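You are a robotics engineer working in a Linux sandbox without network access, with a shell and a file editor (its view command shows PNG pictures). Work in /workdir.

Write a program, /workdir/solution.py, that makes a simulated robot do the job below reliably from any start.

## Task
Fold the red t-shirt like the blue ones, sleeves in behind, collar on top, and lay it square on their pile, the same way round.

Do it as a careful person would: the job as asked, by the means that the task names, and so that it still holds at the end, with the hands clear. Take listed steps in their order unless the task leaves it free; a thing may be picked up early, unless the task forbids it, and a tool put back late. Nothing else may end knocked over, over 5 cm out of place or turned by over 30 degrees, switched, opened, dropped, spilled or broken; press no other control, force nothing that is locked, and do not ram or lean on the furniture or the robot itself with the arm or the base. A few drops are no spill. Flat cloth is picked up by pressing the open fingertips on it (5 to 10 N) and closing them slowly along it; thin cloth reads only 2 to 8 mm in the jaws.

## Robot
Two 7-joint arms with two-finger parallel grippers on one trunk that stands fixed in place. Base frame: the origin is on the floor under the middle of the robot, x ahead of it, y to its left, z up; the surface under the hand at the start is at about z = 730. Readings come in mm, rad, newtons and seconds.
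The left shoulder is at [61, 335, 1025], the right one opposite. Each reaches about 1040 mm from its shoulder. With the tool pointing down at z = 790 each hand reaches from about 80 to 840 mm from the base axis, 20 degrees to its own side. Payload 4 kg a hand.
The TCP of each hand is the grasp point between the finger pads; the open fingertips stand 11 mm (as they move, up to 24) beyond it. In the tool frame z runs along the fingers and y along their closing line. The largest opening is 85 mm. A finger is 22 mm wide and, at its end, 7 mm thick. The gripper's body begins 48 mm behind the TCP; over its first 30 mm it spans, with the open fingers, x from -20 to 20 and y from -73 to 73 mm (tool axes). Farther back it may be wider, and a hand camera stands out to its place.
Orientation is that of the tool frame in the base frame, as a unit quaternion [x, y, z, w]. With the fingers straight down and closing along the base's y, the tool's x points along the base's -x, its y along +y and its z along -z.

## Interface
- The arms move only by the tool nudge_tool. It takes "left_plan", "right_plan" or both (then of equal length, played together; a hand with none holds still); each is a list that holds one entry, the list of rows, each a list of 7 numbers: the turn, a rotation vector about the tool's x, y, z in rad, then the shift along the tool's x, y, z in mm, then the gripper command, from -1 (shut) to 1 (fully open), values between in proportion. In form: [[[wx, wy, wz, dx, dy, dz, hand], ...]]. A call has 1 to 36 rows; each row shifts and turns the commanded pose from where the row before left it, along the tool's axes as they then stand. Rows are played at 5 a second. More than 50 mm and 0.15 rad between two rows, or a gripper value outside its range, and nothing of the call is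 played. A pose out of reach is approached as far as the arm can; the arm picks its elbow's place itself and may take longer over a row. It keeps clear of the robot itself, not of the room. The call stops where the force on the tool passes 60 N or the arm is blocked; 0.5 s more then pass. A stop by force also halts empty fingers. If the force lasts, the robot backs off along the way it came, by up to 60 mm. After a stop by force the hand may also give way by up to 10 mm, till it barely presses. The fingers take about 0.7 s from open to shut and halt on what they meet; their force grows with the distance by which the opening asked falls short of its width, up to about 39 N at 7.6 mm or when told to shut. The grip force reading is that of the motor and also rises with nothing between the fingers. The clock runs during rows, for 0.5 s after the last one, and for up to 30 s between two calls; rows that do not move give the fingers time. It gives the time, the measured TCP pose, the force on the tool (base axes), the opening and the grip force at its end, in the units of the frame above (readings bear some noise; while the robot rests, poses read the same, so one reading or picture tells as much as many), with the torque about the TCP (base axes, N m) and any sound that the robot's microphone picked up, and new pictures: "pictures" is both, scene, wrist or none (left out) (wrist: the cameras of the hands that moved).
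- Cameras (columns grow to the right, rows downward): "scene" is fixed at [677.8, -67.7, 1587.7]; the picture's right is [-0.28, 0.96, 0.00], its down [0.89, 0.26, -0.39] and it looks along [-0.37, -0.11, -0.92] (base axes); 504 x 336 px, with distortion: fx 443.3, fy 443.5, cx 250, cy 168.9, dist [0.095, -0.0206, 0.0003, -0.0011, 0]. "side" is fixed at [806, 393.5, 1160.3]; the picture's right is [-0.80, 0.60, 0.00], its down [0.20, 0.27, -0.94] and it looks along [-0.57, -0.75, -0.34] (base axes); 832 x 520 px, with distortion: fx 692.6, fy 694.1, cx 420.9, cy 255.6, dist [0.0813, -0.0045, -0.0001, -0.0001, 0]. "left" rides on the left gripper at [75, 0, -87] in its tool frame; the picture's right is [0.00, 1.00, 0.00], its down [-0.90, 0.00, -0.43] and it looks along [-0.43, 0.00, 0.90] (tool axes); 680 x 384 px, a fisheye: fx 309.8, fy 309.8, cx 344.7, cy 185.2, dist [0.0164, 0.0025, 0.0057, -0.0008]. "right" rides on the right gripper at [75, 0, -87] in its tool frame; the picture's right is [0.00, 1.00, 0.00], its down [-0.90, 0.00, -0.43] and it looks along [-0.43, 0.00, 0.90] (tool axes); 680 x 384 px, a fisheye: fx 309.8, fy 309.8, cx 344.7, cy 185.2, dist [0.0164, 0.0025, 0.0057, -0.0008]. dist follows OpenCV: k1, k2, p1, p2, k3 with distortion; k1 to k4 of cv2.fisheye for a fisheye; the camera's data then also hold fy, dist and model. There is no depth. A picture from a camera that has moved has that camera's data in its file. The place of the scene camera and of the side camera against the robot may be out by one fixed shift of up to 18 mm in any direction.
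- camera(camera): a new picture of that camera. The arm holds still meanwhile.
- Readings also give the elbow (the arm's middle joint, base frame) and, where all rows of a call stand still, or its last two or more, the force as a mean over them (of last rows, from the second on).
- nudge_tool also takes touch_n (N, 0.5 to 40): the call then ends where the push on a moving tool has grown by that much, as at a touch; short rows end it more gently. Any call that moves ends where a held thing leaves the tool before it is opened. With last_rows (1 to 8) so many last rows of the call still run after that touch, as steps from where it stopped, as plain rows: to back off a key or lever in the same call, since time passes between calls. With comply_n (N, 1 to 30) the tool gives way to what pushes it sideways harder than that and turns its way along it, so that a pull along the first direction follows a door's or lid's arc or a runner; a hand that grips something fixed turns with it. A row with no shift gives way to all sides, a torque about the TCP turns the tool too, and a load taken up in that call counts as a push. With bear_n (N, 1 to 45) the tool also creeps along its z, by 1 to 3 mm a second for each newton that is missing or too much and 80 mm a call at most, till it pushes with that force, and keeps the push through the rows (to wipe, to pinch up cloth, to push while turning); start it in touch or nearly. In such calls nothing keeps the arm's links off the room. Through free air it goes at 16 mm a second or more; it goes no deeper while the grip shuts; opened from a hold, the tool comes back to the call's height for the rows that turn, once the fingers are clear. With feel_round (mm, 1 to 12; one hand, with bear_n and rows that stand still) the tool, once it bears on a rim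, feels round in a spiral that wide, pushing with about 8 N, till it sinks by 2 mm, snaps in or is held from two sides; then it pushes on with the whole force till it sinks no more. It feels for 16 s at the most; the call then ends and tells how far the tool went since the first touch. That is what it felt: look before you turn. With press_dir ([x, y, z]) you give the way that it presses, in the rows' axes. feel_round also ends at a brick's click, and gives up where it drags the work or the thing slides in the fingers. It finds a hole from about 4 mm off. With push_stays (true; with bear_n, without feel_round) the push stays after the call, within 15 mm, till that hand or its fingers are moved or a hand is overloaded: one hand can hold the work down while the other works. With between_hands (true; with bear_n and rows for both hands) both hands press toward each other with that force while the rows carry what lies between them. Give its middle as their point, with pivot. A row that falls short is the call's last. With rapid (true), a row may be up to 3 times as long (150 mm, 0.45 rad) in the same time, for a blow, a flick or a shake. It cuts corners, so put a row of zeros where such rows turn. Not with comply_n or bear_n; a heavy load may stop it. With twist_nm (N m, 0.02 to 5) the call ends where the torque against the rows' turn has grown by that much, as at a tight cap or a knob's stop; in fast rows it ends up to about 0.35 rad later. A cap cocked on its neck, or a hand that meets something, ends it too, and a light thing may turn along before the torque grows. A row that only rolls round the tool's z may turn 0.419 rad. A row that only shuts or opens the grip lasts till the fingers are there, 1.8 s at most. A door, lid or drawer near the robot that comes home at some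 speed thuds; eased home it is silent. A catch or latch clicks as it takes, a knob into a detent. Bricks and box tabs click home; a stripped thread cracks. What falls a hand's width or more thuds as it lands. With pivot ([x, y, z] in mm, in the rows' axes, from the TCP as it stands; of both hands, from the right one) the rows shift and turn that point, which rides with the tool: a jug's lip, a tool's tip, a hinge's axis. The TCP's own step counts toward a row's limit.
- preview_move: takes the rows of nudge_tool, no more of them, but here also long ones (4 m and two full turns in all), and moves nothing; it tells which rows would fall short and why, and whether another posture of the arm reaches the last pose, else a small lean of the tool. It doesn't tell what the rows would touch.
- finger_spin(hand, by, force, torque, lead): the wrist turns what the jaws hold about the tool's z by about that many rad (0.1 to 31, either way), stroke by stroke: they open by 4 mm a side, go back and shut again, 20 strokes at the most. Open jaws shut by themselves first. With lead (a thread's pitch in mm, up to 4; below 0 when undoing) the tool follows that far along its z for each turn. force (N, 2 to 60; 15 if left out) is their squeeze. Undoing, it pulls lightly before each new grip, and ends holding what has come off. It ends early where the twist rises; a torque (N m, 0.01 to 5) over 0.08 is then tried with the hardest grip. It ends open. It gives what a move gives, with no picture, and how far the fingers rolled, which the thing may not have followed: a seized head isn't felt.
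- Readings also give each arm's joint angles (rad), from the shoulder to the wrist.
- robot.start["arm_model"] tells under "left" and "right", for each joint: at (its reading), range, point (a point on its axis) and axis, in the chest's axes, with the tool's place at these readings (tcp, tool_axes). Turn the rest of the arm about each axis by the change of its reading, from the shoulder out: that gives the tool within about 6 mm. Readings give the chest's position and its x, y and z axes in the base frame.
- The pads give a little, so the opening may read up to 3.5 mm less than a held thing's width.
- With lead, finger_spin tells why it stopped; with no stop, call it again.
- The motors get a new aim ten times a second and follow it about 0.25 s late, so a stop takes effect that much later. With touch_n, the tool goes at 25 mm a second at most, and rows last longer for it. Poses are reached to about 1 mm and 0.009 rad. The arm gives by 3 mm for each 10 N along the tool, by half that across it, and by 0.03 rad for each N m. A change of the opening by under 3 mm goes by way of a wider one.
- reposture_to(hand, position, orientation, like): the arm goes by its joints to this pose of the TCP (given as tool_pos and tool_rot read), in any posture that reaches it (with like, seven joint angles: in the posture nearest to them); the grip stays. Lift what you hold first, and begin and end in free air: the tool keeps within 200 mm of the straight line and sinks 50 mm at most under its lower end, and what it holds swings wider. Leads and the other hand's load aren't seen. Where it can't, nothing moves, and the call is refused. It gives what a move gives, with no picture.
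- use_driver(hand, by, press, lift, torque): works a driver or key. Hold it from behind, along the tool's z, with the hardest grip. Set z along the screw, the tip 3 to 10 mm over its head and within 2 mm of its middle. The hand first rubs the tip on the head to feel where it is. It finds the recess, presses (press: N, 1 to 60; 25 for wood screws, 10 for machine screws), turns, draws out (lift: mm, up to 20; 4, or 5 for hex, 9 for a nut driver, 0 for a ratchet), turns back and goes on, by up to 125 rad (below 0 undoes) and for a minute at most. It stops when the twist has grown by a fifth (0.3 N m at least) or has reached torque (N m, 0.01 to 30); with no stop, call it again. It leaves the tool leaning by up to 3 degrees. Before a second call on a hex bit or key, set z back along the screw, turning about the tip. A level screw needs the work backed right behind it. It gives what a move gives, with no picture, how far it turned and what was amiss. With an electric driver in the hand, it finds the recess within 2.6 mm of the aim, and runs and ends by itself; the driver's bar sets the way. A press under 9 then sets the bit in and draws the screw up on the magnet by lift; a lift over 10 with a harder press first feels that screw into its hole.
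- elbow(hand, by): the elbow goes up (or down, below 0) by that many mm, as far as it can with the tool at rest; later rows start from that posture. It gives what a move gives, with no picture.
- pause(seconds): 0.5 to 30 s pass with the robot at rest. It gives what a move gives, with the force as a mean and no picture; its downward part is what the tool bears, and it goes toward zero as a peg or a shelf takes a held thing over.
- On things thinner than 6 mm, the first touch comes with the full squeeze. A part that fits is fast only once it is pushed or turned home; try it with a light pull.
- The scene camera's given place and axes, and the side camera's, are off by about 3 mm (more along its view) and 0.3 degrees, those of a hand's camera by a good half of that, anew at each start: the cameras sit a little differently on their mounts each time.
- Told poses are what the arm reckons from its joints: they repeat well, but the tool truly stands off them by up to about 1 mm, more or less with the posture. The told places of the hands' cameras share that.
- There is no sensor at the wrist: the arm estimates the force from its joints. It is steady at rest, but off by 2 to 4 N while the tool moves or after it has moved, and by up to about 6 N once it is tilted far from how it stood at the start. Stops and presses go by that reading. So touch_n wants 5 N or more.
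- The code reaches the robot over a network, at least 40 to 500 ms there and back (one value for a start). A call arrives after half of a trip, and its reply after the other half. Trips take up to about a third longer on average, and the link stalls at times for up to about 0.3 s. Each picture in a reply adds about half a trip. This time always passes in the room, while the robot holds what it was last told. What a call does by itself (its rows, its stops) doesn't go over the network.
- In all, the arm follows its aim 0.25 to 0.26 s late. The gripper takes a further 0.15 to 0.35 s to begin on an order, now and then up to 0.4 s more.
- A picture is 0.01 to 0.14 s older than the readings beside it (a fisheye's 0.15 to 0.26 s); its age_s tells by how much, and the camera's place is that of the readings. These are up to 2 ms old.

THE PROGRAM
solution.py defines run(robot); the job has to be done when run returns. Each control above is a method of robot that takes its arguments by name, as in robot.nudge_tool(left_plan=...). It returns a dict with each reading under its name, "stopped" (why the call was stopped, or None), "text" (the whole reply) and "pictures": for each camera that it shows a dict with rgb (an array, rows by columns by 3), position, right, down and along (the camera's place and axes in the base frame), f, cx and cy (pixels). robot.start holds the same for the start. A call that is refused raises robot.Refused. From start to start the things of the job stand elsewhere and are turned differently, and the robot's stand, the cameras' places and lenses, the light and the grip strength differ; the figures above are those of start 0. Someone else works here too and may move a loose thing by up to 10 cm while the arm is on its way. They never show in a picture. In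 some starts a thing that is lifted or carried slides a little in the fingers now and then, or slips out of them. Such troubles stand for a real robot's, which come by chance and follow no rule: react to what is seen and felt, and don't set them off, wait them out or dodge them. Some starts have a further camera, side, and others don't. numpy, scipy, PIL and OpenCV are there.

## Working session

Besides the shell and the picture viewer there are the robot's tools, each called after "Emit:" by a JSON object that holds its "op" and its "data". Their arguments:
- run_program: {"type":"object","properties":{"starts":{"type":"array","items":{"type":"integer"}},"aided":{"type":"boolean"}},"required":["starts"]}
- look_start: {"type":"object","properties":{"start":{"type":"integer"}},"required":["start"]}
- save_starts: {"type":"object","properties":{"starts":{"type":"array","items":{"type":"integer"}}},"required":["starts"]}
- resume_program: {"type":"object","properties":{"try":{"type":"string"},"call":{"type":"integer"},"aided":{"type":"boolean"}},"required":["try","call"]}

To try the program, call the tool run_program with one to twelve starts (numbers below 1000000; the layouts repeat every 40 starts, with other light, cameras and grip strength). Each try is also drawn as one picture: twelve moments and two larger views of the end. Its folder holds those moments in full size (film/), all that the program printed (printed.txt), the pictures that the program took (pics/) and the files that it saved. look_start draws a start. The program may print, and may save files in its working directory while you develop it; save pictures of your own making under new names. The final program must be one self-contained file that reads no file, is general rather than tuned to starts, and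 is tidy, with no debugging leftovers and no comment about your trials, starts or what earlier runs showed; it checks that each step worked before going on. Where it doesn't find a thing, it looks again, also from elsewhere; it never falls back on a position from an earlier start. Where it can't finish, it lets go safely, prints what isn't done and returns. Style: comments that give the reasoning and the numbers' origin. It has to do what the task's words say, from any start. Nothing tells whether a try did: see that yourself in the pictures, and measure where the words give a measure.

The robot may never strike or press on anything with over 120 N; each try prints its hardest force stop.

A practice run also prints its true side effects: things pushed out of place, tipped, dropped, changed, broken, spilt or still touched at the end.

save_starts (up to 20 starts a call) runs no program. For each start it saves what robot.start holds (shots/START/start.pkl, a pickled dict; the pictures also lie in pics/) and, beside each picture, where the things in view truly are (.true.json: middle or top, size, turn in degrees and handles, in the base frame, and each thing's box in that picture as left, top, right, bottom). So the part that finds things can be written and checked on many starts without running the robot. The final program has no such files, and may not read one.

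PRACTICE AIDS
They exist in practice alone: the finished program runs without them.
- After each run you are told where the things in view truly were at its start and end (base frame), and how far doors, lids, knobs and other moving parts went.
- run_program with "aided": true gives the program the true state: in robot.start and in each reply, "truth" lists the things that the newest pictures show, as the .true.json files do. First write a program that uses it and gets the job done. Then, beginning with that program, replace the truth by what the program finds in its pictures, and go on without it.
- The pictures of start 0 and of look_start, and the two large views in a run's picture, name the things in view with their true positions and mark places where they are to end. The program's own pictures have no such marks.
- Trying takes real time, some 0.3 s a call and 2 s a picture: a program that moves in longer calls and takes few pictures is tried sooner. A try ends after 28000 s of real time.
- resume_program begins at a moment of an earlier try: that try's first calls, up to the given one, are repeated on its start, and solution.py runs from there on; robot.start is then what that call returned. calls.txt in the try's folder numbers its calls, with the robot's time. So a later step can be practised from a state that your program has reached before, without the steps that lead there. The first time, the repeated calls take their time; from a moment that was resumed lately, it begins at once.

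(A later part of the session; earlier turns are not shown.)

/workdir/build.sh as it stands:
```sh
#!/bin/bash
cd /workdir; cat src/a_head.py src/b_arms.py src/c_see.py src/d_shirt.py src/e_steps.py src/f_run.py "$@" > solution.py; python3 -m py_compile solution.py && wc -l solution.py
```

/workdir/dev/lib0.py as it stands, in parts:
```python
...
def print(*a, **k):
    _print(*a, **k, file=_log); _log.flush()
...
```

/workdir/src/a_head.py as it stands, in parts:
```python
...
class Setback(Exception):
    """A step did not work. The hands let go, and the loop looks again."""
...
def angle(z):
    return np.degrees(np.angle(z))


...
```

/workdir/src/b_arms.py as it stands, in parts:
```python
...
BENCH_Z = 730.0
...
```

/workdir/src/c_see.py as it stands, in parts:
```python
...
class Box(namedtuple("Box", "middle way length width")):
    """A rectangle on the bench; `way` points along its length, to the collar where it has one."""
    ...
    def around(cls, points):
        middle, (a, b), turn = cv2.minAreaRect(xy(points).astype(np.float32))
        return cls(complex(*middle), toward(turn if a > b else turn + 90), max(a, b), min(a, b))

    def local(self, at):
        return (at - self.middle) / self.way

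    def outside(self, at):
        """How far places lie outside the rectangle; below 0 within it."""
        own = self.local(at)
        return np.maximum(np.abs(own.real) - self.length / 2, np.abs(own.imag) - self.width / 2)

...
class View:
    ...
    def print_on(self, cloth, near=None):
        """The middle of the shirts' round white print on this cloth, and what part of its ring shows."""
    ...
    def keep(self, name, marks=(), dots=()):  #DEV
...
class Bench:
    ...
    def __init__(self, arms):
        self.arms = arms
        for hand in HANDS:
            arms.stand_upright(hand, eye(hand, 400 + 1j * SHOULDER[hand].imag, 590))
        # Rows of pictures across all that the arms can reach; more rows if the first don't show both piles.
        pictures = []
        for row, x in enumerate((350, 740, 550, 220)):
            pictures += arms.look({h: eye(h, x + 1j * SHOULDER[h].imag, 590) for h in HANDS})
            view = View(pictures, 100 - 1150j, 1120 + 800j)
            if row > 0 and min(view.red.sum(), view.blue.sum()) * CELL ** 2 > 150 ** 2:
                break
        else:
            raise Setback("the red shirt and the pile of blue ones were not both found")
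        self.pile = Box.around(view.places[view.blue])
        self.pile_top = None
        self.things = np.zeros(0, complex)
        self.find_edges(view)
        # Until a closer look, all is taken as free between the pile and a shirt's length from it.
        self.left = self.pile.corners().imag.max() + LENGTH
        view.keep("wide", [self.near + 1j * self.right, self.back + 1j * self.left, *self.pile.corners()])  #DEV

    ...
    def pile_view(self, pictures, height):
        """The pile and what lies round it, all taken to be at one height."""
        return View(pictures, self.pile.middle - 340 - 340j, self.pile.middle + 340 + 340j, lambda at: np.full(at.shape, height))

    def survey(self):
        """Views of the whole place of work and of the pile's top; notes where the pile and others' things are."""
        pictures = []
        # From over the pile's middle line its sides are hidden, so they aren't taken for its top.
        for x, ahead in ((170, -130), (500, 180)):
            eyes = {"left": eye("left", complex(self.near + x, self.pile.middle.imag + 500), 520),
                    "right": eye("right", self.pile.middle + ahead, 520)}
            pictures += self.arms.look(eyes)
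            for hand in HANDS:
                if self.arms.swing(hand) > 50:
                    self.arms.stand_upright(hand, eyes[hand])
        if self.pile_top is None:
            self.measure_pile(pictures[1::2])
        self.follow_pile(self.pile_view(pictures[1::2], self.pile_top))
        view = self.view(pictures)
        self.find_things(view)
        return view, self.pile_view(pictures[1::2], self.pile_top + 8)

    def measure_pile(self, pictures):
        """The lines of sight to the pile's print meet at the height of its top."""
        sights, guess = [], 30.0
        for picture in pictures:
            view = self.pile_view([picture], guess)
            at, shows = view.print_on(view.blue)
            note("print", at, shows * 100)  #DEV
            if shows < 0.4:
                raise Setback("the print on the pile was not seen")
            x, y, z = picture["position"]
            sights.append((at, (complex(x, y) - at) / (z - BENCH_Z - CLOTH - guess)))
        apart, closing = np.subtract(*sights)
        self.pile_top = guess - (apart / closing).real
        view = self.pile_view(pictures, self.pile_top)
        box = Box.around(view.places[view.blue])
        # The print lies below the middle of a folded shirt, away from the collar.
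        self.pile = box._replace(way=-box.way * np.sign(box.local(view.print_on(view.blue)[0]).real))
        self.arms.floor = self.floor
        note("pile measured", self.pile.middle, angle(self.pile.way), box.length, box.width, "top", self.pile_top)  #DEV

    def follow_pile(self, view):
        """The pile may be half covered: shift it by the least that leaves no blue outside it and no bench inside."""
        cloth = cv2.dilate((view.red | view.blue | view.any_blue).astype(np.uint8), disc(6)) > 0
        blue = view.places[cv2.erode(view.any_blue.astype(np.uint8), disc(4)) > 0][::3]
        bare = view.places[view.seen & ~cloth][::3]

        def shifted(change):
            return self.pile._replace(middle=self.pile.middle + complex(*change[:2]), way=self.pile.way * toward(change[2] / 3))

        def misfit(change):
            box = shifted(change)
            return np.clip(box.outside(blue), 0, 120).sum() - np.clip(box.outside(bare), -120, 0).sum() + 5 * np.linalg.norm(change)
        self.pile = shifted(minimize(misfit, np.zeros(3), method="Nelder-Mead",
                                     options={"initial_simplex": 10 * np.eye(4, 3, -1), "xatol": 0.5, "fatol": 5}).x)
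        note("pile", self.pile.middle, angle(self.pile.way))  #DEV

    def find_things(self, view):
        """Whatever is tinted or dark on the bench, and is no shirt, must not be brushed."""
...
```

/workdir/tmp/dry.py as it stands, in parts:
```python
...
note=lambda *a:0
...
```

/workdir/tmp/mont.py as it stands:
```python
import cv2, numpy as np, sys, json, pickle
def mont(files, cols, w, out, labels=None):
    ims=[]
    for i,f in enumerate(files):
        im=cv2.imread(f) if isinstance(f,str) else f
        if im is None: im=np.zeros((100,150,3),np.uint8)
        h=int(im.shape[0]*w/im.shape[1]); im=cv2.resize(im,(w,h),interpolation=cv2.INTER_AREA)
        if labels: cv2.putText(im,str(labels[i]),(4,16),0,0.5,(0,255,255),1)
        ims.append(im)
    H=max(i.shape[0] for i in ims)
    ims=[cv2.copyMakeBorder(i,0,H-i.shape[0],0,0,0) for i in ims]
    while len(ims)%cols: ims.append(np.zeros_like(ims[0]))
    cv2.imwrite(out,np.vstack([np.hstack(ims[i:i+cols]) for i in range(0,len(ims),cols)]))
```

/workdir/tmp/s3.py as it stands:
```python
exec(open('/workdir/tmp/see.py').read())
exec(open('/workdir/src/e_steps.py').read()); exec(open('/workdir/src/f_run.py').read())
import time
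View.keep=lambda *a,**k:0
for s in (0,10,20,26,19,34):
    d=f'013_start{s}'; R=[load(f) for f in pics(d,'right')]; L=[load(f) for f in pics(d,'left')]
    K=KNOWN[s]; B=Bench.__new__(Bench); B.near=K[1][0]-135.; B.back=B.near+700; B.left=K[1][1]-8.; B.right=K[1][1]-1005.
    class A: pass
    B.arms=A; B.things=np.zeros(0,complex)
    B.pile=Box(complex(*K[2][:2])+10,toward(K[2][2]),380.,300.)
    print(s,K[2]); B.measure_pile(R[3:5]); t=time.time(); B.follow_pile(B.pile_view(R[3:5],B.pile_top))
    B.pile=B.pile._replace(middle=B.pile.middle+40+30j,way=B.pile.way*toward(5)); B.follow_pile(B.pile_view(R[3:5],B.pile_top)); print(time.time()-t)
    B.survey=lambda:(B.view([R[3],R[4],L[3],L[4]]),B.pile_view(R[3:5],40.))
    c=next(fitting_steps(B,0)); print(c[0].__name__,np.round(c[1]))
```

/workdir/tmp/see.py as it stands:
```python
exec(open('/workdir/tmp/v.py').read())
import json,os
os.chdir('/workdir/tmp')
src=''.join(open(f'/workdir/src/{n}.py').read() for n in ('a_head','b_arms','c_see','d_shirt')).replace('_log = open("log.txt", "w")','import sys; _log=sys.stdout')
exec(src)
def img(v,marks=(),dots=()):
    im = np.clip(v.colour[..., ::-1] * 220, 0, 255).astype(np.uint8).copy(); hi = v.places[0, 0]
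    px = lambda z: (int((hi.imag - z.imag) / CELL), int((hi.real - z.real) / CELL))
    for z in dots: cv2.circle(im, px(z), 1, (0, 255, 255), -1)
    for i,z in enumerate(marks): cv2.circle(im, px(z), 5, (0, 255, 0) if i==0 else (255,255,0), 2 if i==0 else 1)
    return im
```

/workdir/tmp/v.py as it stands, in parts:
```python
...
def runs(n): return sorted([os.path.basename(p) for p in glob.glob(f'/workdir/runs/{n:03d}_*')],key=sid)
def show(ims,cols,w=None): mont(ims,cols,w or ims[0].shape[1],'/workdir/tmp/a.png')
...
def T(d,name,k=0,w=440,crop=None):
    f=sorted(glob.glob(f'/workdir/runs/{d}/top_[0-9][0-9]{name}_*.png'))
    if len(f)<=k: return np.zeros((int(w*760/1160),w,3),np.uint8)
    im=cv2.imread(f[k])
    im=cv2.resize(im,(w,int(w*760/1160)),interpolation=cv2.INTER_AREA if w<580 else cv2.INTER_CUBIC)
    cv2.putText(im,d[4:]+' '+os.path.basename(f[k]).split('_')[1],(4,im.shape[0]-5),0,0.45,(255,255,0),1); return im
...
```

View /workdir/tmp/a.png

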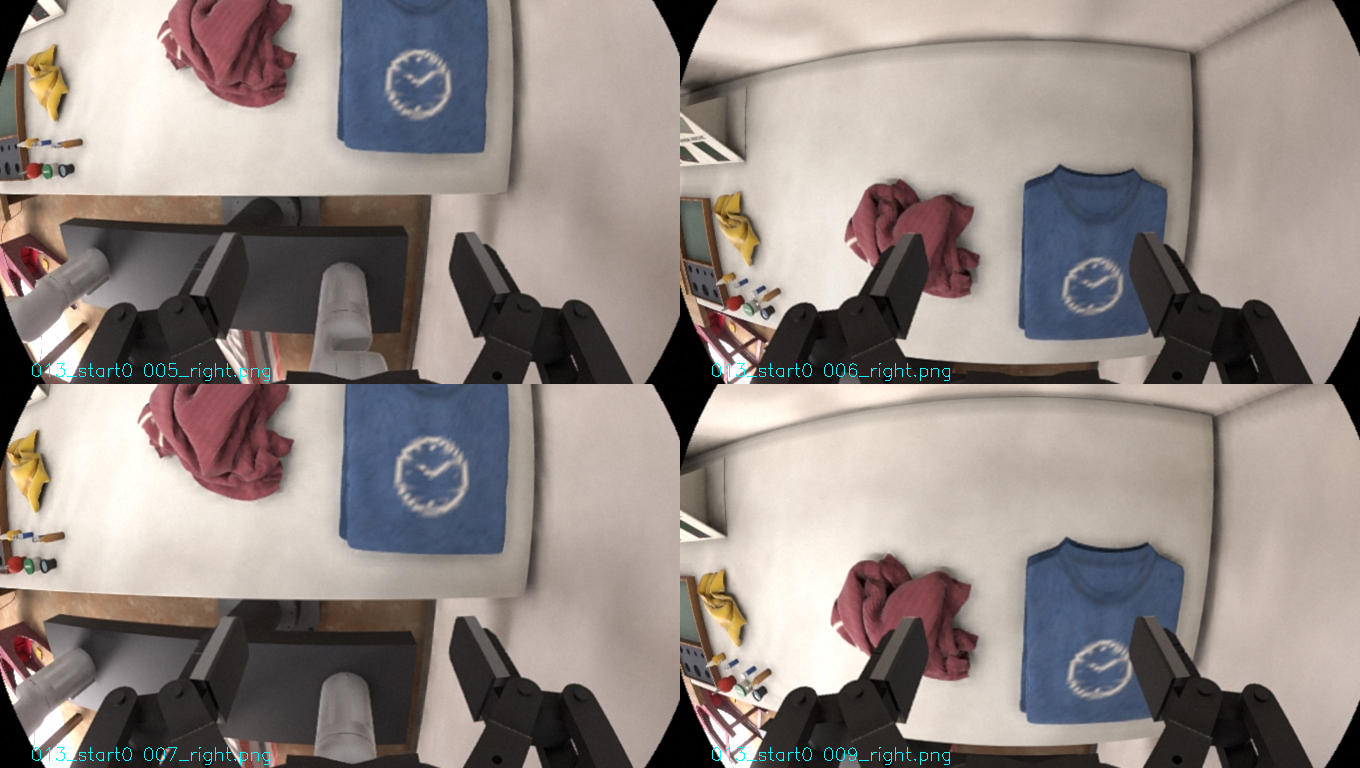

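```bash
cd /workdir && python3 - <<'E'
def sub(path, old, new):
    s=open(path).read(); assert s.count(old)==1,(path,old,s.count(old)); open(path,'w').write(s.replace(old,new))
c='src/c_see.py'
s=open(c).read()
i=s.index('    def measure_pile'); j=s.index('    def follow_pile')
s=s[:i]+'''    def measure_pile(self, pictures, from_above):
        """The lines of sight to the pile's print meet at the height of its top."""
        sights = []
        for picture in pictures:
            view = self.pile_view([picture], self.pile_top)
            at, shows = view.print_on(view.seen & (self.pile.outside(view.places) < -25))
            if shows > 0.6:
                x, y, z = picture["position"]
                sights.append((at, (complex(x, y) - at) / (z - BENCH_Z - self.pile_top)))
        if not sights:
            raise Setback("the print on the pile was not seen")
        at, slope = np.array(sights).T
        slope -= slope.mean()
        self.pile_top -= np.sum(at * slope.conj()).real / (np.sum(np.abs(slope) ** 2) + 0.01)
        view = self.pile_view(from_above, self.pile_top)
        box = Box.around(view.places[view.blue])
        # The print lies below the middle of a folded shirt, away from the collar.
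        self.pile = box._replace(way=-box.way * np.sign(box.local(at.mean()).real))
        note("pile measured", self.pile.middle, angle(self.pile.way), box.length, box.width, "top", self.pile_top, "sights", len(sights))  #DEV

'''+s[j:]
open(c,'w').write(s)
sub(c,'''        if self.pile_top is None:
            self.measure_pile(pictures[1::2])
''','''        return pictures

    def survey(self):
        """Views of the whole place of work and of the pile's top; notes where the pile and others' things are."""
        pictures = self.look_over()
''')
sub(c,'''    def survey(self):
        """Views of the whole place of work and of the pile's top; notes where the pile and others' things are."""
        pictures = []
        # From over the pile's middle line its sides are hidden, so they aren't taken for its top.
''','''    def look_over(self):
        """Left and right pictures in turn. The right ones are from over the pile, where its sides don't show."""
        pictures = []
''')
sub(c,'''        self.pile_top = None
''','''        self.pile_top = 30.0        # a first guess: two folded shirts
''')
sub(c,'''        view.keep("wide",''','''        nearer = self.look_over()
        self.measure_pile(pictures + nearer, nearer[1::2])
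        self.find_things(self.view(nearer))
        arms.floor = self.floor
        view.keep("wide",''')
sub('tmp/s3.py','B.measure_pile(R[3:5])','B.pile_top=30.; B.measure_pile(R[1:5]+L[1:5],R[3:5])')
E
./build.sh; python3 tmp/s3.py 2>&1 | cut -c1-160 | grep -v -E "^SEE|^MATCH"; python3 tmp/dry.py | tail -5
```

```text
1009 solution.py
0 [515, -469, -1]
pile measured (517.8-469.2j) -2.0 365.4 282.9 top 26.3 sights 7
pile (511-469j) -1.8
pile (511-466.7j) -0.6
0.14223074913024902
depth 17
open_out [513.-225.j   0.  +0.j -74.  +0.j   0.  +0.j   0.  +0.j]
10 [481, -516, -5]
pile measured (483.7-507.9j) -6.3 364.0 275.2 top 40.1 sights 7
pile (476.9-505j) -5.5
pile (477.1-505j) -5.9
0.1284792423248291
depth 12
open_out [412.-320.j   0.  +0.j -75.  +0.j   0.  +0.j   0.  +0.j]
20 [401, -607, 1]
pile measured (408.4-605.2j) -0.4 368.1 278.2 top 31.2 sights 4
pile (400.4-605.5j) 0.1
pile (400.5-606.2j) 0.0
0.12423133850097656
depth 12
open_out [405.-406.j   0.  +0.j -65.  +0.j   0.  +0.j   0.  +0.j]
26 [570, -412, -5]
pile measured (571.1-408.8j) -6.6 362.3 280.7 top 29.4 sights 7
pile (565-408j) -5.9
pile (565.2-405.5j) -5.8
0.1269693374633789
depth 12
open_out [522.-185.j   0.  +0.j 102.  +0.j   0.  +0.j   0.  +0.j]
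19 [470, -790, -3]
pile measured (514.8-757.7j) -11.6 361.6 280.8 top 33.5 sights 4
pile (508.4-756.1j) -11.0
pile (508.7-755.3j) -11.3
0.12143206596374512
depth 12
open_out [410.-538.j   0.  +0.j -89.  +0.j   0.  +0.j   0.  +0.j]
34 [697, -267, -3]
pile measured (693.3-264.3j) -4.0 357.6 281.1 top 28.0 sights 7
pile (686.7-264.3j) -3.3
pile (686.5-264.6j) -3.5
0.12253212928771973
depth 12
open_out [606.-2.j   0.+0.j 118.+0.j   0.+0.j   0.+0.j]
[ 6. 62.  5. 20.  5. 23.  6. 21.  6. 15.]
```

```bash
cd /workdir && python3 - <<'E'
def sub(path, old, new):
    s=open(path).read(); assert s.count(old)==1,(path,old,s.count(old)); open(path,'w').write(s.replace(old,new))
sub('src/c_see.py','''            return np.clip(box.outside(blue), 0, 120).sum() - np.clip(box.outside(bare), -120, 0).sum() + 5 * np.linalg.norm(change)
''','''            # Beside the collar, bench shows 12 mm deep within the box.
            return (np.clip(box.outside(blue), 0, 120).sum() + np.clip(-12 - box.outside(bare), 0, 120).sum()
                    + 5 * np.linalg.norm(change))
''')
E
./build.sh; python3 tmp/s3.py 2>&1 | cut -c1-160 | grep  -E "^pile" | head -9
```

```text
1011 solution.py
pile measured (517.8-469.2j) -2.0 365.4 282.9 top 26.3 sights 7
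pile (511.8-467.4j) -2.5
pile (511.1-464.5j) -1.9
pile measured (483.7-507.9j) -6.3 364.0 275.2 top 40.1 sights 7
pile (476.5-505.6j) -7.3
pile (478.1-501.6j) -6.0
pile measured (408.4-605.2j) -0.4 368.1 278.2 top 31.2 sights 4
pile (400.3-602.9j) -1.0
pile (399.4-601.3j) -0.6
```

Emit:
{"op": "run_program", "data": {"starts": [40,42,44,46,50,54,57,59,60,66,74,77], "aided": true}}

```text
start 40: the program ran to its end; ended at 251 s after 64 calls; force stops 0; side effects: none; picture: runs/014_start40/film.png
truly, at the start (base frame, mm): red t-shirt middle [557.0, -108.0, 769.0], its own corners (two of the hem, then the upper outer ends) [[518.0, -235.0, 732.0], [540.0, -155.0, 732.0], [626.0, -119.0, 731.0], [439.0, -193.0, 731.0]], the middle of its top edge [562.0, 13.0, 732.0], 14% lying open; folded blue t-shirt middle [515.0, -469.0, 759.0], turned -91.0 degrees; folded blue t-shirt middle [532.0, -466.0, 739.0], turned -93.0 degrees; winding key middle [381.0, 320.0, 774.0], turned -90.0 degrees; blue cell middle [381.0, 380.0, 755.0], turned -90.0 degrees
truly, at the end (base frame, mm): red t-shirt middle [643.0, -74.0, 739.0], its own corners (two of the hem, then the upper outer ends) [[819.0, 222.0, 756.0], [519.0, -7.0, 746.0], [741.0, -207.0, 750.0], [363.0, 77.0, 731.0]], the middle of its top edge [478.0, -277.0, 732.0], 56% lying open; folded blue t-shirt middle [515.0, -469.0, 759.0], turned -91.0 degrees; folded blue t-shirt middle [532.0, -466.0, 739.0], turned -93.0 degrees
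The red shirt does not lie folded on the pile: it did not come right in the steps allowed.

start 42: the program ran to its end; ended at 242 s after 59 calls; force stops 0; side effects: none; picture: runs/014_start42/film.png
truly, at the start (base frame, mm): red t-shirt middle [582.0, 77.0, 769.0], its own corners (two of the hem, then the upper outer ends) [[545.0, -50.0, 732.0], [566.0, 30.0, 732.0], [651.0, 68.0, 731.0], [465.0, -9.0, 731.0]], the middle of its top edge [585.0, 199.0, 732.0], 14% lying open; folded blue t-shirt middle [544.0, -311.0, 759.0], turned -90.0 degrees; folded blue t-shirt middle [561.0, -308.0, 739.0], turned -93.0 degrees; winding key middle [431.0, 470.0, 774.0], turned -90.0 degrees
truly, at the end (base frame, mm): red t-shirt middle [715.0, 173.0, 744.0], its own corners (two of the hem, then the upper outer ends) [[591.0, -148.0, 732.0], [789.0, -149.0, 745.0], [648.0, 371.0, 747.0], [649.0, 393.0, 732.0]], the middle of its top edge [870.0, 344.0, 756.0], 52% lying open; folded blue t-shirt middle [544.0, -311.0, 759.0], turned -90.0 degrees; folded blue t-shirt middle [561.0, -308.0, 739.0], turned -93.0 degrees
The red shirt does not lie folded on the pile: it did not come right in the steps allowed.

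start 44: the program ran to its end; ended at 284 s after 69 calls; force stops 0; side effects: none; picture: runs/014_start44/film.png
truly, at the start (base frame, mm): red t-shirt middle [553.0, 100.0, 769.0], its own corners (two of the hem, then the upper outer ends) [[512.0, -26.0, 732.0], [535.0, 53.0, 732.0], [621.0, 89.0, 731.0], [434.0, 17.0, 731.0]], the middle of its top edge [560.0, 221.0, 732.0], 14% lying open; folded blue t-shirt middle [542.0, -266.0, 759.0], turned -92.0 degrees; folded blue t-shirt middle [558.0, -265.0, 739.0], turned -95.0 degrees; winding key middle [381.0, 520.0, 774.0], turned -90.0 degrees; blue cell middle [381.0, 580.0, 755.0], turned -90.0 degrees; eye loupe middle [316.0, 570.0, 748.0], turned -90.0 degrees; duster middle [554.0, 633.0, 748.0], its own corners [[636.0, 697.0, 741.0], [645.0, 606.0, 737.0], [480.0, 639.0, 731.0], [536.0, 726.0, 731.0]], 25% lying open
truly, at the end (base frame, mm): red t-shirt middle [563.0, 144.0, 743.0], its own corners (two of the hem, then the upper outer ends) [[502.0, -60.0, 732.0], [480.0, -110.0, 732.0], [860.0, 45.0, 733.0], [359.0, 348.0, 748.0]], the middle of its top edge [717.0, 380.0, 760.0], 58% lying open; winding key middle [381.0, 520.0, 774.0], turned -90.0 degrees; folded blue t-shirt middle [542.0, -266.0, 759.0], turned -92.0 degrees; folded blue t-shirt middle [558.0, -265.0, 739.0], turned -95.0 degrees; eye loupe middle [316.0, 570.0, 748.0], turned -90.0 degrees; blue cell middle [381.0, 580.0, 755.0], turned -90.0 degrees; duster middle [553.0, 633.0, 748.0], its own corners [[636.0, 697.0, 741.0], [645.0, 606.0, 736.0], [480.0, 639.0, 731.0], [536.0, 726.0, 731.0]], 24% lying open
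Trying again, since a move was stopped: stopped in row 22 (right hand): the held thing left the tool; the commanded pose is now the measured one.
The red shirt does not lie folded on the pile: it did not come right in the steps allowed.

start 46: the program ran to its end; ended at 278 s after 67 calls; force stops 0; side effects: none; picture: runs/014_start46/film.png
truly, at the start (base frame, mm): red t-shirt middle [424.0, -351.0, 769.0], its own corners (two of the hem, then the upper outer ends) [[364.0, -469.0, 732.0], [399.0, -394.0, 732.0], [490.0, -372.0, 731.0], [293.0, -414.0, 731.0]], the middle of its top edge [450.0, -232.0, 732.0], 14% lying open; folded blue t-shirt middle [441.0, -712.0, 759.0], turned -99.0 degrees; folded blue t-shirt middle [456.0, -712.0, 739.0], turned -101.0 degrees; winding key middle [331.0, 70.0, 774.0], turned -90.0 degrees; blue cell middle [331.0, 130.0, 755.0], turned -90.0 degrees; duster middle [504.0, 183.0, 748.0], its own corners [[586.0, 247.0, 741.0], [595.0, 156.0, 737.0], [430.0, 189.0, 731.0], [486.0, 276.0, 731.0]], 25% lying open; eye loupe middle [266.0, 120.0, 748.0], turned -90.0 degrees; blue cell middle [341.0, 205.0, 755.0], turned -90.0 degrees; grease pot middle [266.0, 190.0, 749.0], turned -90.0 degrees
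truly, at the end (base frame, mm): red t-shirt middle [488.0, -245.0, 739.0], its own corners (two of the hem, then the upper outer ends) [[299.0, -549.0, 777.0], [620.0, -568.0, 734.0], [815.0, -66.0, 742.0], [344.0, -85.0, 740.0]], the middle of its top edge [461.0, 45.0, 750.0], 71% lying open; winding key middle [331.0, 70.0, 774.0], turned -90.0 degrees; folded blue t-shirt middle [441.0, -712.0, 759.0], turned -99.0 degrees; folded blue t-shirt middle [456.0, -712.0, 739.0], turned -101.0 degrees; eye loupe middle [266.0, 120.0, 748.0], turned -90.0 degrees; blue cell middle [331.0, 130.0, 755.0], turned -90.0 degrees; blue cell middle [341.0, 205.0, 755.0], turned -90.0 degrees; duster middle [504.0, 183.0, 748.0], its own corners [[586.0, 247.0, 741.0], [595.0, 156.0, 737.0], [430.0, 189.0, 731.0], [486.0, 276.0, 731.0]], 25% lying open; oil bottle middle [346.0, 270.0, 766.0], turned -90.0 degrees
The red shirt does not lie folded on the pile: it did not come right in the steps allowed.

start 50: the program ran to its end; ended at 256 s after 67 calls; force stops 0; side effects: none; picture: runs/014_start50/film.png
truly, at the start (base frame, mm): red t-shirt middle [468.0, -209.0, 769.0], its own corners (two of the hem, then the upper outer ends) [[415.0, -330.0, 732.0], [446.0, -254.0, 732.0], [535.0, -227.0, 731.0], [341.0, -279.0, 731.0]], the middle of its top edge [488.0, -89.0, 732.0], 14% lying open; folded blue t-shirt middle [481.0, -516.0, 759.0], turned -95.0 degrees; folded blue t-shirt middle [497.0, -519.0, 739.0], turned -98.0 degrees; winding key middle [331.0, 270.0, 774.0], turned -90.0 degrees; blue cell middle [331.0, 330.0, 755.0], turned -90.0 degrees; eye loupe middle [266.0, 320.0, 748.0], turned -90.0 degrees
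truly, at the end (base frame, mm): red t-shirt middle [701.0, -93.0, 741.0], its own corners (two of the hem, then the upper outer ends) [[495.0, -352.0, 733.0], [401.0, 110.0, 732.0], [802.0, 153.0, 761.0], [803.0, -384.0, 738.0]], the middle of its top edge [809.0, -30.0, 732.0], 59% lying open; folded blue t-shirt middle [481.0, -516.0, 759.0], turned -95.0 degrees; folded blue t-shirt middle [498.0, -519.0, 739.0], turned -98.0 degrees
The red shirt does not lie folded on the pile: it did not come right in the steps allowed.

start 54: the program ran to its end; ended at 243 s after 66 calls; force stops 0; side effects: none; picture: runs/014_start54/film.png
truly, at the start (base frame, mm): red t-shirt middle [549.0, -368.0, 769.0], its own corners (two of the hem, then the upper outer ends) [[540.0, -500.0, 732.0], [543.0, -418.0, 732.0], [618.0, -362.0, 731.0], [454.0, -477.0, 731.0]], the middle of its top edge [527.0, -249.0, 732.0], 14% lying open; folded blue t-shirt middle [562.0, -710.0, 759.0], turned -100.0 degrees; folded blue t-shirt middle [577.0, -708.0, 739.0], turned -103.0 degrees; winding key middle [431.0, 70.0, 774.0], turned -90.0 degrees; blue cell middle [431.0, 130.0, 755.0], turned -90.0 degrees; eye loupe middle [366.0, 120.0, 748.0], turned -90.0 degrees; blue cell middle [441.0, 205.0, 755.0], turned -90.0 degrees; grease pot middle [366.0, 190.0, 749.0], turned -90.0 degrees; duster middle [604.0, 183.0, 748.0], its own corners [[686.0, 247.0, 741.0], [695.0, 156.0, 737.0], [530.0, 189.0, 731.0], [586.0, 276.0, 731.0]], 25% lying open
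truly, at the end (base frame, mm): red t-shirt middle [640.0, -357.0, 764.0], its own corners (two of the hem, then the upper outer ends) [[675.0, -486.0, 732.0], [623.0, -235.0, 731.0], [581.0, -259.0, 731.0], [646.0, -570.0, 736.0]], the middle of its top edge [695.0, -456.0, 752.0], 20% lying open
Trying again, since the right hand holds no cloth.
Trying again, since the left hand holds no cloth.
Trying again, since the left hand holds no cloth.
Trying again, since the left hand cannot get down to the cloth.
The red shirt does not lie folded on the pile: it did not come right in the steps allowed.

start 57: the program ran to its end; ended at 263 s after 72 calls; force stops 2, the hardest at 60 N; side effects: work shirt is still touched; picture: runs/014_start57/film.png
truly, at the start (base frame, mm): red t-shirt middle [474.0, -204.0, 769.0], its own corners (two of the hem, then the upper outer ends) [[375.0, -292.0, 732.0], [435.0, -235.0, 732.0], [527.0, -248.0, 731.0], [329.0, -215.0, 731.0]], the middle of its top edge [541.0, -103.0, 732.0], 14% lying open; folded blue t-shirt middle [531.0, -594.0, 759.0], turned -89.0 degrees; folded blue t-shirt middle [548.0, -589.0, 739.0], turned -92.0 degrees; winding key middle [381.0, 220.0, 774.0], turned -90.0 degrees; eye loupe middle [316.0, 270.0, 748.0], turned -90.0 degrees; blue cell middle [381.0, 280.0, 755.0], turned -90.0 degrees; grease pot middle [316.0, 340.0, 749.0], turned -90.0 degrees
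truly, at the end (base frame, mm): red t-shirt middle [611.0, -421.0, 837.0], its own corners (two of the hem, then the upper outer ends) [[488.0, -565.0, 775.0], [888.0, -714.0, 741.0], [544.0, -391.0, 731.0], [462.0, -356.0, 974.0]], the middle of its top edge [453.0, -267.0, 908.0], 32% lying open; folded blue t-shirt middle [531.0, -594.0, 759.0], turned -89.0 degrees; folded blue t-shirt middle [548.0, -589.0, 739.0], turned -92.0 degrees
Trying again, since a move was stopped: stopped in row 1 (left hand): the force on the tool passed its limit at 60 N (the readings are from after the stop); the commanded pose is now the measured one.
Trying again, since the left hand did not get to its place.
Trying again, since the left hand did not get to its place.
Trying again, since the left hand did not get to its place.
Trying again, since the left hand did not get to its place.
Trying again, since the left hand did not get to its place.
Trying again, since the right hand did not get to its place.
Trying again, since the left hand did not get to its place.
Trying again, since a move was stopped: stopped in row 5 (right hand): the force on the tool passed its limit at 60 N (the readings are from after the stop); the commanded pose is now the measured one.
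While putting the shirt down, a move was stopped: stopped in row 14 (right hand): the arm was blocked; the commanded pose is now the measured one.
The red shirt does not lie folded on the pile: it did not come right in the steps allowed.

start 59: the program ran to its end; ended at 267 s after 66 calls; force stops 0; side effects: none; picture: runs/014_start59/film.png
truly, at the start (base frame, mm): red t-shirt middle [488.0, -435.0, 769.0], its own corners (two of the hem, then the upper outer ends) [[412.0, -543.0, 732.0], [457.0, -474.0, 732.0], [550.0, -466.0, 731.0], [350.0, -478.0, 731.0]], the middle of its top edge [531.0, -321.0, 732.0], 14% lying open; winding key middle [381.0, 20.0, 774.0], turned -90.0 degrees; blue cell middle [381.0, 80.0, 755.0], turned -90.0 degrees; eye loupe middle [316.0, 70.0, 748.0], turned -90.0 degrees; folded blue t-shirt middle [514.0, -760.0, 759.0], turned -101.0 degrees; blue cell middle [391.0, 155.0, 755.0], turned -90.0 degrees; grease pot middle [316.0, 140.0, 749.0], turned -90.0 degrees; folded blue t-shirt middle [530.0, -758.0, 739.0], turned -103.0 degrees; dust blower middle [321.0, 210.0, 774.0], turned -90.0 degrees; duster middle [554.0, 133.0, 748.0], its own corners [[636.0, 197.0, 741.0], [645.0, 106.0, 737.0], [480.0, 139.0, 731.0], [536.0, 226.0, 731.0]], 25% lying open; oil bottle middle [396.0, 220.0, 766.0], turned -90.0 degrees
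truly, at the end (base frame, mm): red t-shirt middle [672.0, -357.0, 741.0], its own corners (two of the hem, then the upper outer ends) [[349.0, -208.0, 732.0], [432.0, -582.0, 743.0], [789.0, -485.0, 763.0], [835.0, -79.0, 747.0]], the middle of its top edge [643.0, -308.0, 736.0], 58% lying open; folded blue t-shirt middle [514.0, -760.0, 759.0], turned -101.0 degrees; folded blue t-shirt middle [530.0, -758.0, 739.0], turned -103.0 degrees
The red shirt does not lie folded on the pile: it did not come right in the steps allowed.

start 60: the program ran to its end; ended at 297 s after 76 calls; force stops 1, the hardest at 64 N; side effects: none; picture: runs/014_start60/film.png
truly, at the start (base frame, mm): red t-shirt middle [439.0, -281.0, 769.0], its own corners (two of the hem, then the upper outer ends) [[408.0, -410.0, 732.0], [425.0, -329.0, 732.0], [508.0, -287.0, 731.0], [326.0, -373.0, 731.0]], the middle of its top edge [437.0, -160.0, 732.0], 14% lying open; folded blue t-shirt middle [401.0, -607.0, 759.0], turned -89.0 degrees; folded blue t-shirt middle [419.0, -602.0, 739.0], turned -92.0 degrees; winding key middle [331.0, 170.0, 774.0], turned -90.0 degrees; blue cell middle [331.0, 230.0, 755.0], turned -90.0 degrees; eye loupe middle [266.0, 220.0, 748.0], turned -90.0 degrees; blue cell middle [341.0, 305.0, 755.0], turned -90.0 degrees; grease pot middle [266.0, 290.0, 749.0], turned -90.0 degrees; duster middle [504.0, 283.0, 748.0], its own corners [[586.0, 347.0, 741.0], [595.0, 256.0, 737.0], [430.0, 289.0, 731.0], [486.0, 376.0, 731.0]], 25% lying open
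truly, at the end (base frame, mm): red t-shirt middle [708.0, -154.0, 744.0], its own corners (two of the hem, then the upper outer ends) [[685.0, 189.0, 732.0], [843.0, 146.0, 751.0], [730.0, -209.0, 731.0], [472.0, -285.0, 732.0]], the middle of its top edge [788.0, -413.0, 740.0], 45% lying open
Trying again, since a move was stopped: stopped in row 18 (right hand): the force on the tool passed its limit at 64 N (the readings are from after the stop); the commanded pose is now the measured one.
The red shirt does not lie folded on the pile: it did not come right in the steps allowed.

start 66: the program ran to its end; ended at 246 s after 65 calls; force stops 0; side effects: none; picture: runs/014_start66/film.png
truly, at the start (base frame, mm): red t-shirt middle [574.0, -70.0, 769.0], its own corners (two of the hem, then the upper outer ends) [[524.0, -193.0, 732.0], [552.0, -116.0, 732.0], [641.0, -87.0, 731.0], [448.0, -144.0, 731.0]], the middle of its top edge [590.0, 50.0, 732.0], 14% lying open; folded blue t-shirt middle [570.0, -412.0, 759.0], turned -95.0 degrees; folded blue t-shirt middle [586.0, -415.0, 739.0], turned -98.0 degrees; winding key middle [381.0, 370.0, 774.0], turned -90.0 degrees; blue cell middle [381.0, 430.0, 755.0], turned -90.0 degrees; eye loupe middle [316.0, 420.0, 748.0], turned -90.0 degrees
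truly, at the end (base frame, mm): red t-shirt middle [708.0, 6.0, 741.0], its own corners (two of the hem, then the upper outer ends) [[464.0, -232.0, 732.0], [466.0, 237.0, 737.0], [820.0, 242.0, 746.0], [732.0, -191.0, 745.0]], the middle of its top edge [631.0, 30.0, 736.0], 53% lying open; folded blue t-shirt middle [570.0, -412.0, 759.0], turned -95.0 degrees; folded blue t-shirt middle [586.0, -415.0, 739.0], turned -98.0 degrees
The red shirt does not lie folded on the pile: it did not come right in the steps allowed.

start 74: the program ran to its end; ended at 251 s after 61 calls; force stops 0; side effects: none; picture: runs/014_start74/film.png
truly, at the start (base frame, mm): red t-shirt middle [633.0, 123.0, 769.0], its own corners (two of the hem, then the upper outer ends) [[610.0, -8.0, 732.0], [622.0, 74.0, 732.0], [702.0, 121.0, 731.0], [526.0, 24.0, 731.0]], the middle of its top edge [623.0, 244.0, 732.0], 14% lying open; folded blue t-shirt middle [697.0, -267.0, 759.0], turned -93.0 degrees; folded blue t-shirt middle [714.0, -267.0, 739.0], turned -96.0 degrees; winding key middle [481.0, 520.0, 774.0], turned -90.0 degrees; eye loupe middle [416.0, 570.0, 748.0], turned -90.0 degrees; blue cell middle [481.0, 580.0, 755.0], turned -90.0 degrees
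truly, at the end (base frame, mm): red t-shirt middle [619.0, 202.0, 740.0], its own corners (two of the hem, then the upper outer ends) [[771.0, -134.0, 752.0], [452.0, -128.0, 744.0], [561.0, 409.0, 745.0], [864.0, 353.0, 731.0]], the middle of its top edge [581.0, 482.0, 732.0], 66% lying open; winding key middle [481.0, 520.0, 774.0], turned -90.0 degrees; eye loupe middle [416.0, 570.0, 748.0], turned -90.0 degrees; folded blue t-shirt middle [694.0, -271.0, 759.0], turned -95.0 degrees; folded blue t-shirt middle [712.0, -271.0, 739.0], turned -96.0 degrees; duster middle [654.0, 633.0, 748.0], its own corners [[735.0, 697.0, 741.0], [745.0, 606.0, 737.0], [579.0, 639.0, 731.0], [636.0, 726.0, 731.0]], 25% lying open; dust blower middle [421.0, 710.0, 774.0], turned -90.0 degrees
The red shirt does not lie folded on the pile: it did not come right in the steps allowed.

start 77: the program ran to its end; ended at 247 s after 61 calls; force stops 0; side effects: none; picture: runs/014_start77/film.png
truly, at the start (base frame, mm): red t-shirt middle [609.0, 43.0, 769.0], its own corners (two of the hem, then the upper outer ends) [[589.0, -88.0, 732.0], [599.0, -6.0, 732.0], [679.0, 43.0, 731.0], [504.0, -57.0, 731.0]], the middle of its top edge [597.0, 164.0, 732.0], 14% lying open; folded blue t-shirt middle [611.0, -309.0, 759.0], turned -98.0 degrees; folded blue t-shirt middle [628.0, -310.0, 739.0], turned -100.0 degrees; winding key middle [431.0, 470.0, 774.0], turned -90.0 degrees
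truly, at the end (base frame, mm): red t-shirt middle [593.0, 163.0, 739.0], its own corners (two of the hem, then the upper outer ends) [[446.0, -185.0, 770.0], [779.0, -159.0, 732.0], [852.0, 348.0, 731.0], [534.0, 326.0, 769.0]], the middle of its top edge [509.0, 446.0, 747.0], 70% lying open; winding key middle [431.0, 470.0, 774.0], turned -90.0 degrees; folded blue t-shirt middle [611.0, -310.0, 759.0], turned -98.0 degrees; eye loupe middle [366.0, 520.0, 748.0], turned -90.0 degrees; folded blue t-shirt middle [627.0, -310.0, 739.0], turned -100.0 degrees; duster middle [604.0, 583.0, 748.0], its own corners [[685.0, 647.0, 741.0], [695.0, 556.0, 737.0], [529.0, 589.0, 731.0], [586.0, 676.0, 731.0]], 25% lying open; dust blower middle [371.0, 660.0, 774.0], turned -90.0 degrees; oil bottle middle [446.0, 670.0, 766.0], turned -90.0 degrees
Trying again, since the right hand holds no cloth.
The red shirt does not lie folded on the pile: it did not come right in the steps allowed.
```

```bash
cd /workdir && cat > tmp/lg.py <<'E'
import sys,glob,re
n=int(sys.argv[1]); ids=sys.argv[2:]
for d in sorted(glob.glob(f'/workdir/runs/{n:03d}_*'),key=lambda p:int(re.search(r'start(\d+)',p).group(1))):
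    if ids and re.search(r'start(\d+)',d).group(1) not in ids: continue
    out=[]; last=''; L=open(d+'/log.txt').read().split('\n'); m=''
    for i,l in enumerate(L):
        if l.startswith('  #'): last=l.split()[0]
        if l.startswith('MATCH'):
            w=l.split(); m=f"[s{w[2]} w{float(w[4]):.0f} sd{w[6]} c{float(w[8]):.0f} sh{'N' if w[10]=='None' else 'y'} f{float(w[12]):.0f}]"
        if l.startswith('depth'): m+='d'+l.split()[1]
        if l.startswith('STEP'):
            nx=[x for x in L[i:] if x.startswith('  #')]
            o=re.findall(r' o([\d.]+)',nx[1]) if len(nx)>1 else ''
            out.append(f"\n   {last} {m} {l.split()[1]} {o}"); m=''
        if l.startswith('diagonal'):
            w=l.split(); out.append(f"diag(span{float(w[2]):.0f} s{w[4]} w{float(w[6]):.0f} sd{w[8]} off{float(w[11]):.0f} {'N' if w[13]=='None' else 'y'})")
        if l.startswith('SETBACK'): out.append('!'+last+l[7:60])
        if l.startswith(('PACKET','DONE')): out.append('\n   '+l[:150])
        if l.startswith('SEE') and float(l.split()[7])>80: out.append('\n      '+l[4:])
    print(d.split('/')[-1],' '.join(out))
E
python3 tmp/lg.py 14
```

```text
014_start40 
   #8 [s38 w175 sd-1 c0 shy f0]d17 open_out ['85.1', '4.9'] diag(span588 s86 w172 sd1 off103 N) 
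   #23 [s92 w171 sd-1 c75 shN f0]d17 open_out ['85.1', '6.8'] diag(span537 s81 w-149 sd1 off437 y) 
   #38 [s78 w23 sd1 c86 shN f0]d12 open_out ['85.1', '4.3'] diag(span654 s124 w-143 sd1 off510 N) 
   #52 [s115 w-142 sd-1 c21 shy f100]d12 open_out ['84.8', '4.3'] diag(span529 s117 w-142 sd1 off447 N)
014_start42 
   #8 [s39 w177 sd-1 c0 shy f0]d17 open_out ['85.2', '5.9'] diag(span662 s94 w121 sd1 off98 y) 
      box (595.3-77.4j) -0.0 416.0 216.0 fills 84.9 print (-69-92j) 1.2 
   #25 [s146 w90 sd-1 c61 shy f72] fold_lengthwise ['3.1', '2.8'] 
      box (594.4+135.3j) 40.3 675.7 287.2 fills 80.8 print (114+30.7j) 96.9 
   #32 [s91 w50 sd1 c93 shN f19]d12 open_out ['85.2', '2.5'] diag(span552 s75 w-35 sd-1 off372 N) 
   #47 [s74 w-25 sd-1 c96 shN f0]d12 open_out ['85.2', '3.1'] diag(span543 s83 w66 sd-1 off160 N)
014_start44 
   #8 [s37 w174 sd-1 c0 shy f0]d12 open_out ['85.3', '4.1'] diag(span632 s100 w126 sd1 off105 y) 
      box (547.6-28.8j) -0.0 396.0 210.0 fills 86.2 print (-547.6+28.8j) 0.0 
   #25 [s157 w88 sd-1 c93 shy f63] fold_lengthwise ['3.5', '2.3'] 
      box (543.2+183.9j) 38.9 692.1 283.2 fills 83.8 print (107.9+18j) 97.8 
   #32 [s87 w-141 sd-1 c82 shN f0]d12 open_out ['85.3', '7.5'] !#35 a move was stopped: stopped in row 22 (right hand):  
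   #39 [s44 w73 sd1 c57 shN f0]d12 open_out ['85.3', '6.1'] diag(span551 s68 w30 sd-1 off100 N) 
   #54 [s79 w-59 sd-1 c100 shN f0]d12 open_out ['85.3', '2.9'] diag(span559 s68 w123 sd1 off144 y)
014_start46 
   #8 [s41 w152 sd-1 c0 shy f0]d17 open_out ['85.2', '6.8'] diag(span601 s70 w69 sd-1 off193 N) 
   #23 [s67 w178 sd-1 c50 shN f0]d17 open_out ['85.2', '3.5'] diag(span550 s77 w3 sd-1 off139 N) 
      box (673.9-487.1j) -90.0 236.0 206.0 fills 90.2 print (-78.2+31.2j) 22.4 
   #37 [s78 w3 sd-1 c64 shN f0]d17 open_out ['85.2', '4.5'] diag(span567 s66 w6 sd-1 off198 N) 
      box (636.5-490.9j) 180.0 280.0 244.0 fills 82.9 print (-37.4-100.3j) 35.9 
   #52 [s78 w4 sd-1 c46 shN f0]d17 open_out ['85.2', '2.8'] diag(span643 s105 w142 sd1 off133 y)
014_start50 
   #8 [s41 w157 sd-1 c0 shy f0]d12 open_out ['85.1', '6.8'] diag(span672 s109 w131 sd1 off100 y) 
      box (481.4-280.4j) -0.0 416.0 222.0 fills 85.0 print (-481.4+280.4j) 0.0 
   #27 [s148 w85 sd-1 c100 shy f100] turn_over ['2.3', '5.7'] 
      box (487.3-278.4j) -1.0 384.5 224.5 fills 82.5 print (-491.9+270.1j) 0.0 
   #34 [s103 w89 sd-1 c96 shy f0] turn_over ['5.3', '4.2'] 
      box (474.4-277.4j) 0.0 390.0 216.0 fills 85.9 print (-474.4+277.4j) 0.0 
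   #41 [s90 w1 sd-1 c64 shN f0]d12 open_out ['84.7', '6.8'] diag(span553 s80 w25 sd-1 off70 N) 
   #55 [s81 w30 sd1 c50 shN f0]d12 open_out ['85.1', '6.1'] diag(span523 s94 w4 sd-1 off319 N)
014_start54 
   #8 [s41 w175 sd-1 c0 shy f0]d12 open_out ['85.1', '7.2'] diag(span667 s85 w170 sd1 off181 N) 
   #22 [s111 w131 sd1 c32 shy f50] turn_over ['7.2', '4.2'] 
   #29 [s123 w86 sd-1 c43 shy f89] turn_over ['7.6', '0.0'] !#31 the right hand holds no cloth 
   #36 [s78 w92 sd-1 c93 shN f8]d17 open_out ['85.1', '7.2'] !#42 the left hand holds no cloth 
      box (580.3-472.9j) -90.0 212.0 198.0 fills 82.8 print (-472.9-580.3j) 0.0 
   #48 [s68 w-168 sd-1 c0 shy f0]d17 open_out ['85.1', '3.4'] !#54 the left hand holds no cloth 
      box (586.7-462.9j) -0.0 208.0 192.0 fills 83.9 print (-28.1+67j) 7.0 
   #59 [s53 w-163 sd-1 c0 shy f0]d12 open_out ['85.1', '6.8'] !#63 the left hand cannot get down to the cloth
014_start57 
   #8 [s40 w133 sd-1 c0 shy f0]d17 open_out ['85.2', '3.9'] diag(span565 s80 w129 sd1 off149 y) !#23 a move was stopped: stopped in row 1 (left hand): th 
   #26 [s100 w-175 sd1 c100 shN f0]d12 open_out ['35.1', '85.2'] !#27 the left hand did not get to its place !#30 the left hand did not get to its place !#33 the left hand did not get to its place !#36 the left hand did not get to its place !#39 the left hand did not get to its place 
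   #42 [s56 w-120 sd1 c0 shy f0]d17 open_out ['42.0', '85.2'] !#43 the right hand did not get to its place !#46 the left hand did not get to its place 
   #49 [s55 w-17 sd-1 c68 shN f0]d17 open_out ['43.5', '6.3'] !#54 a move was stopped: stopped in row 5 (right hand): t 
   #60 [s46 w-87 sd1 c39 shN f0]d12 open_out ['85.2', '6.0'] diag(span634 s56 w54 sd-1 off382 y)
014_start59 
   #8 [s38 w-53 sd1 c68 shN f0]d12 open_out ['85.2', '4.0'] diag(span559 s55 w89 sd1 off203 y) 
   #25 [s69 w78 sd1 c82 shN f0]d17 open_out ['85.2', '4.0'] diag(span573 s87 w-122 sd1 off593 N) 
   #40 [s112 w-116 sd-1 c0 shy f0]d17 open_out ['85.2', '4.8'] diag(span494 s59 w52 sd-1 off77 N) 
   #54 [s68 w64 sd1 c50 shN f0]d17 open_out ['85.2', '3.2'] diag(span519 s111 w10 sd-1 off322 N)
014_start60 
      box (431.8-346.2j) 0.0 202.0 160.0 fills 82.8 print (-431.8+346.2j) 0.0 
   #9 [s41 w165 sd-1 c0 shy f0]d12 open_out ['85.2', '8.0'] diag(span677 s78 w128 sd1 off108 y) 
      box (484-369.5j) -2.8 399.7 226.0 fills 86.1 print (-501.3+345.7j) 0.0 
   #26 [s150 w87 sd-1 c96 shy f100] turn_over ['3.6', '3.2'] 
      box (491.8-378.2j) -0.0 390.0 224.0 fills 82.7 print (-491.8+378.2j) 0.0 
   #33 [s124 w92 sd-1 c57 shy f0] turn_over ['3.6', '2.8'] 
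      box (491.8-370.2j) -0.0 390.0 208.0 fills 86.1 print (-491.8+370.2j) 0.0 
   #40 [s93 w94 sd-1 c96 shN f26]d12 open_out ['85.2', '4.4'] diag(span657 s77 w-27 sd-1 off354 N) 
   #54 [s98 w62 sd1 c100 shN f0]d17 open_out ['85.2', '7.6'] !#58 a move was stopped: stopped in row 18 (right hand):  
   #64 [s57 w-37 sd1 c0 shy f0]d17 open_out ['85.2', '6.0'] diag(span590 s70 w-100 sd-1 off654 y)
014_start66 
   #8 [s37 w170 sd-1 c0 shy f0]d17 open_out ['85.2', '5.6'] diag(span491 s68 w85 sd-1 off107 y) 
   #25 [s80 w-146 sd-1 c75 shN f0]d12 open_out ['85.2', '2.7'] diag(span608 s93 w-144 sd1 off558 y) 
   #39 [s87 w-144 sd-1 c0 shy f0]d17 open_out ['85.2', '3.2'] diag(span507 s104 w-141 sd1 off417 N) 
   #53 [s104 w-137 sd-1 c0 shy f80]d17 open_out ['85.2', '3.2'] diag(span512 s120 w0 sd-1 off285 N)
014_start74 
   #8 [s43 w171 sd-1 c0 shy f0]d12 open_out ['85.3', '5.2'] diag(span640 s117 w131 sd1 off112 y) 
      box (658.7-36j) 0.0 386.0 226.0 fills 81.0 print (-658.7+36j) 0.0 
   #25 [s136 w87 sd-1 c50 shy f75] turn_over ['3.6', '3.1'] 
      box (632.7-36j) 0.0 382.0 226.0 fills 82.5 print (-63.5-26.2j) 14.7 
   #32 [s132 w87 sd-1 c36 shy f0] turn_over ['3.1', '4.4'] 
      box (642.9-43.6j) -0.0 378.0 238.0 fills 84.7 print (-104-58.2j) 2.0 
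   #39 [s95 w2 sd-1 c57 shN f0]d12 open_out ['85.3', '3.6'] diag(span594 s93 w118 sd1 off86 y) 
      box (641-34.9j) -0.0 370.0 220.0 fills 80.5 print (-134.5-4.5j) 2.3 
   #56 [s101 w89 sd-1 c29 shy f26] turn_over ['4.4', '6.3']
014_start77 
      box (600.5-36.7j) 180.0 224.0 142.0 fills 81.7 print (-123.8+41.7j) 5.5 
   #8 [s37 w-176 sd-1 c0 shy f0]d12 open_out ['85.1', '8.0'] diag(span684 s95 w124 sd1 off80 y) 
   #25 [s111 w94 sd-1 c0 shy f89] turn_over ['7.7', '4.5'] 
      box (581.3-76j) 0.8 385.9 226.0 fills 87.0 print (-34.7-77.9j) 4.1 
   #32 [s160 w90 sd-1 c96 shy f0] turn_over ['3.2', '0.0'] !#34 the right hand holds no cloth 
      box (586.8-78.4j) -0.0 390.0 226.0 fills 87.8 print (-37.5-73.7j) 3.6 
   #39 [s95 w2 sd-1 c68 shN f0]d12 open_out ['84.8', '7.0'] diag(span608 s82 w122 sd1 off95 y) 
      box (591.3-75.3j) 0.0 372.0 220.0 fills 87.4 print (-591.3+75.3j) 0.0 
   #56 [s127 w88 sd-1 c100 shy f0] turn_over ['3.5', '2.6']
```

```bash
cd /workdir && cat > tmp/s1.py <<'E'
from v import *
R=runs(14)
show([T(d,'diag',0,440) for d in R]+[T(d,'tail',0,440) for d in R],4)
E
cd tmp && python3 s1.py
```

```text
(no output)
```

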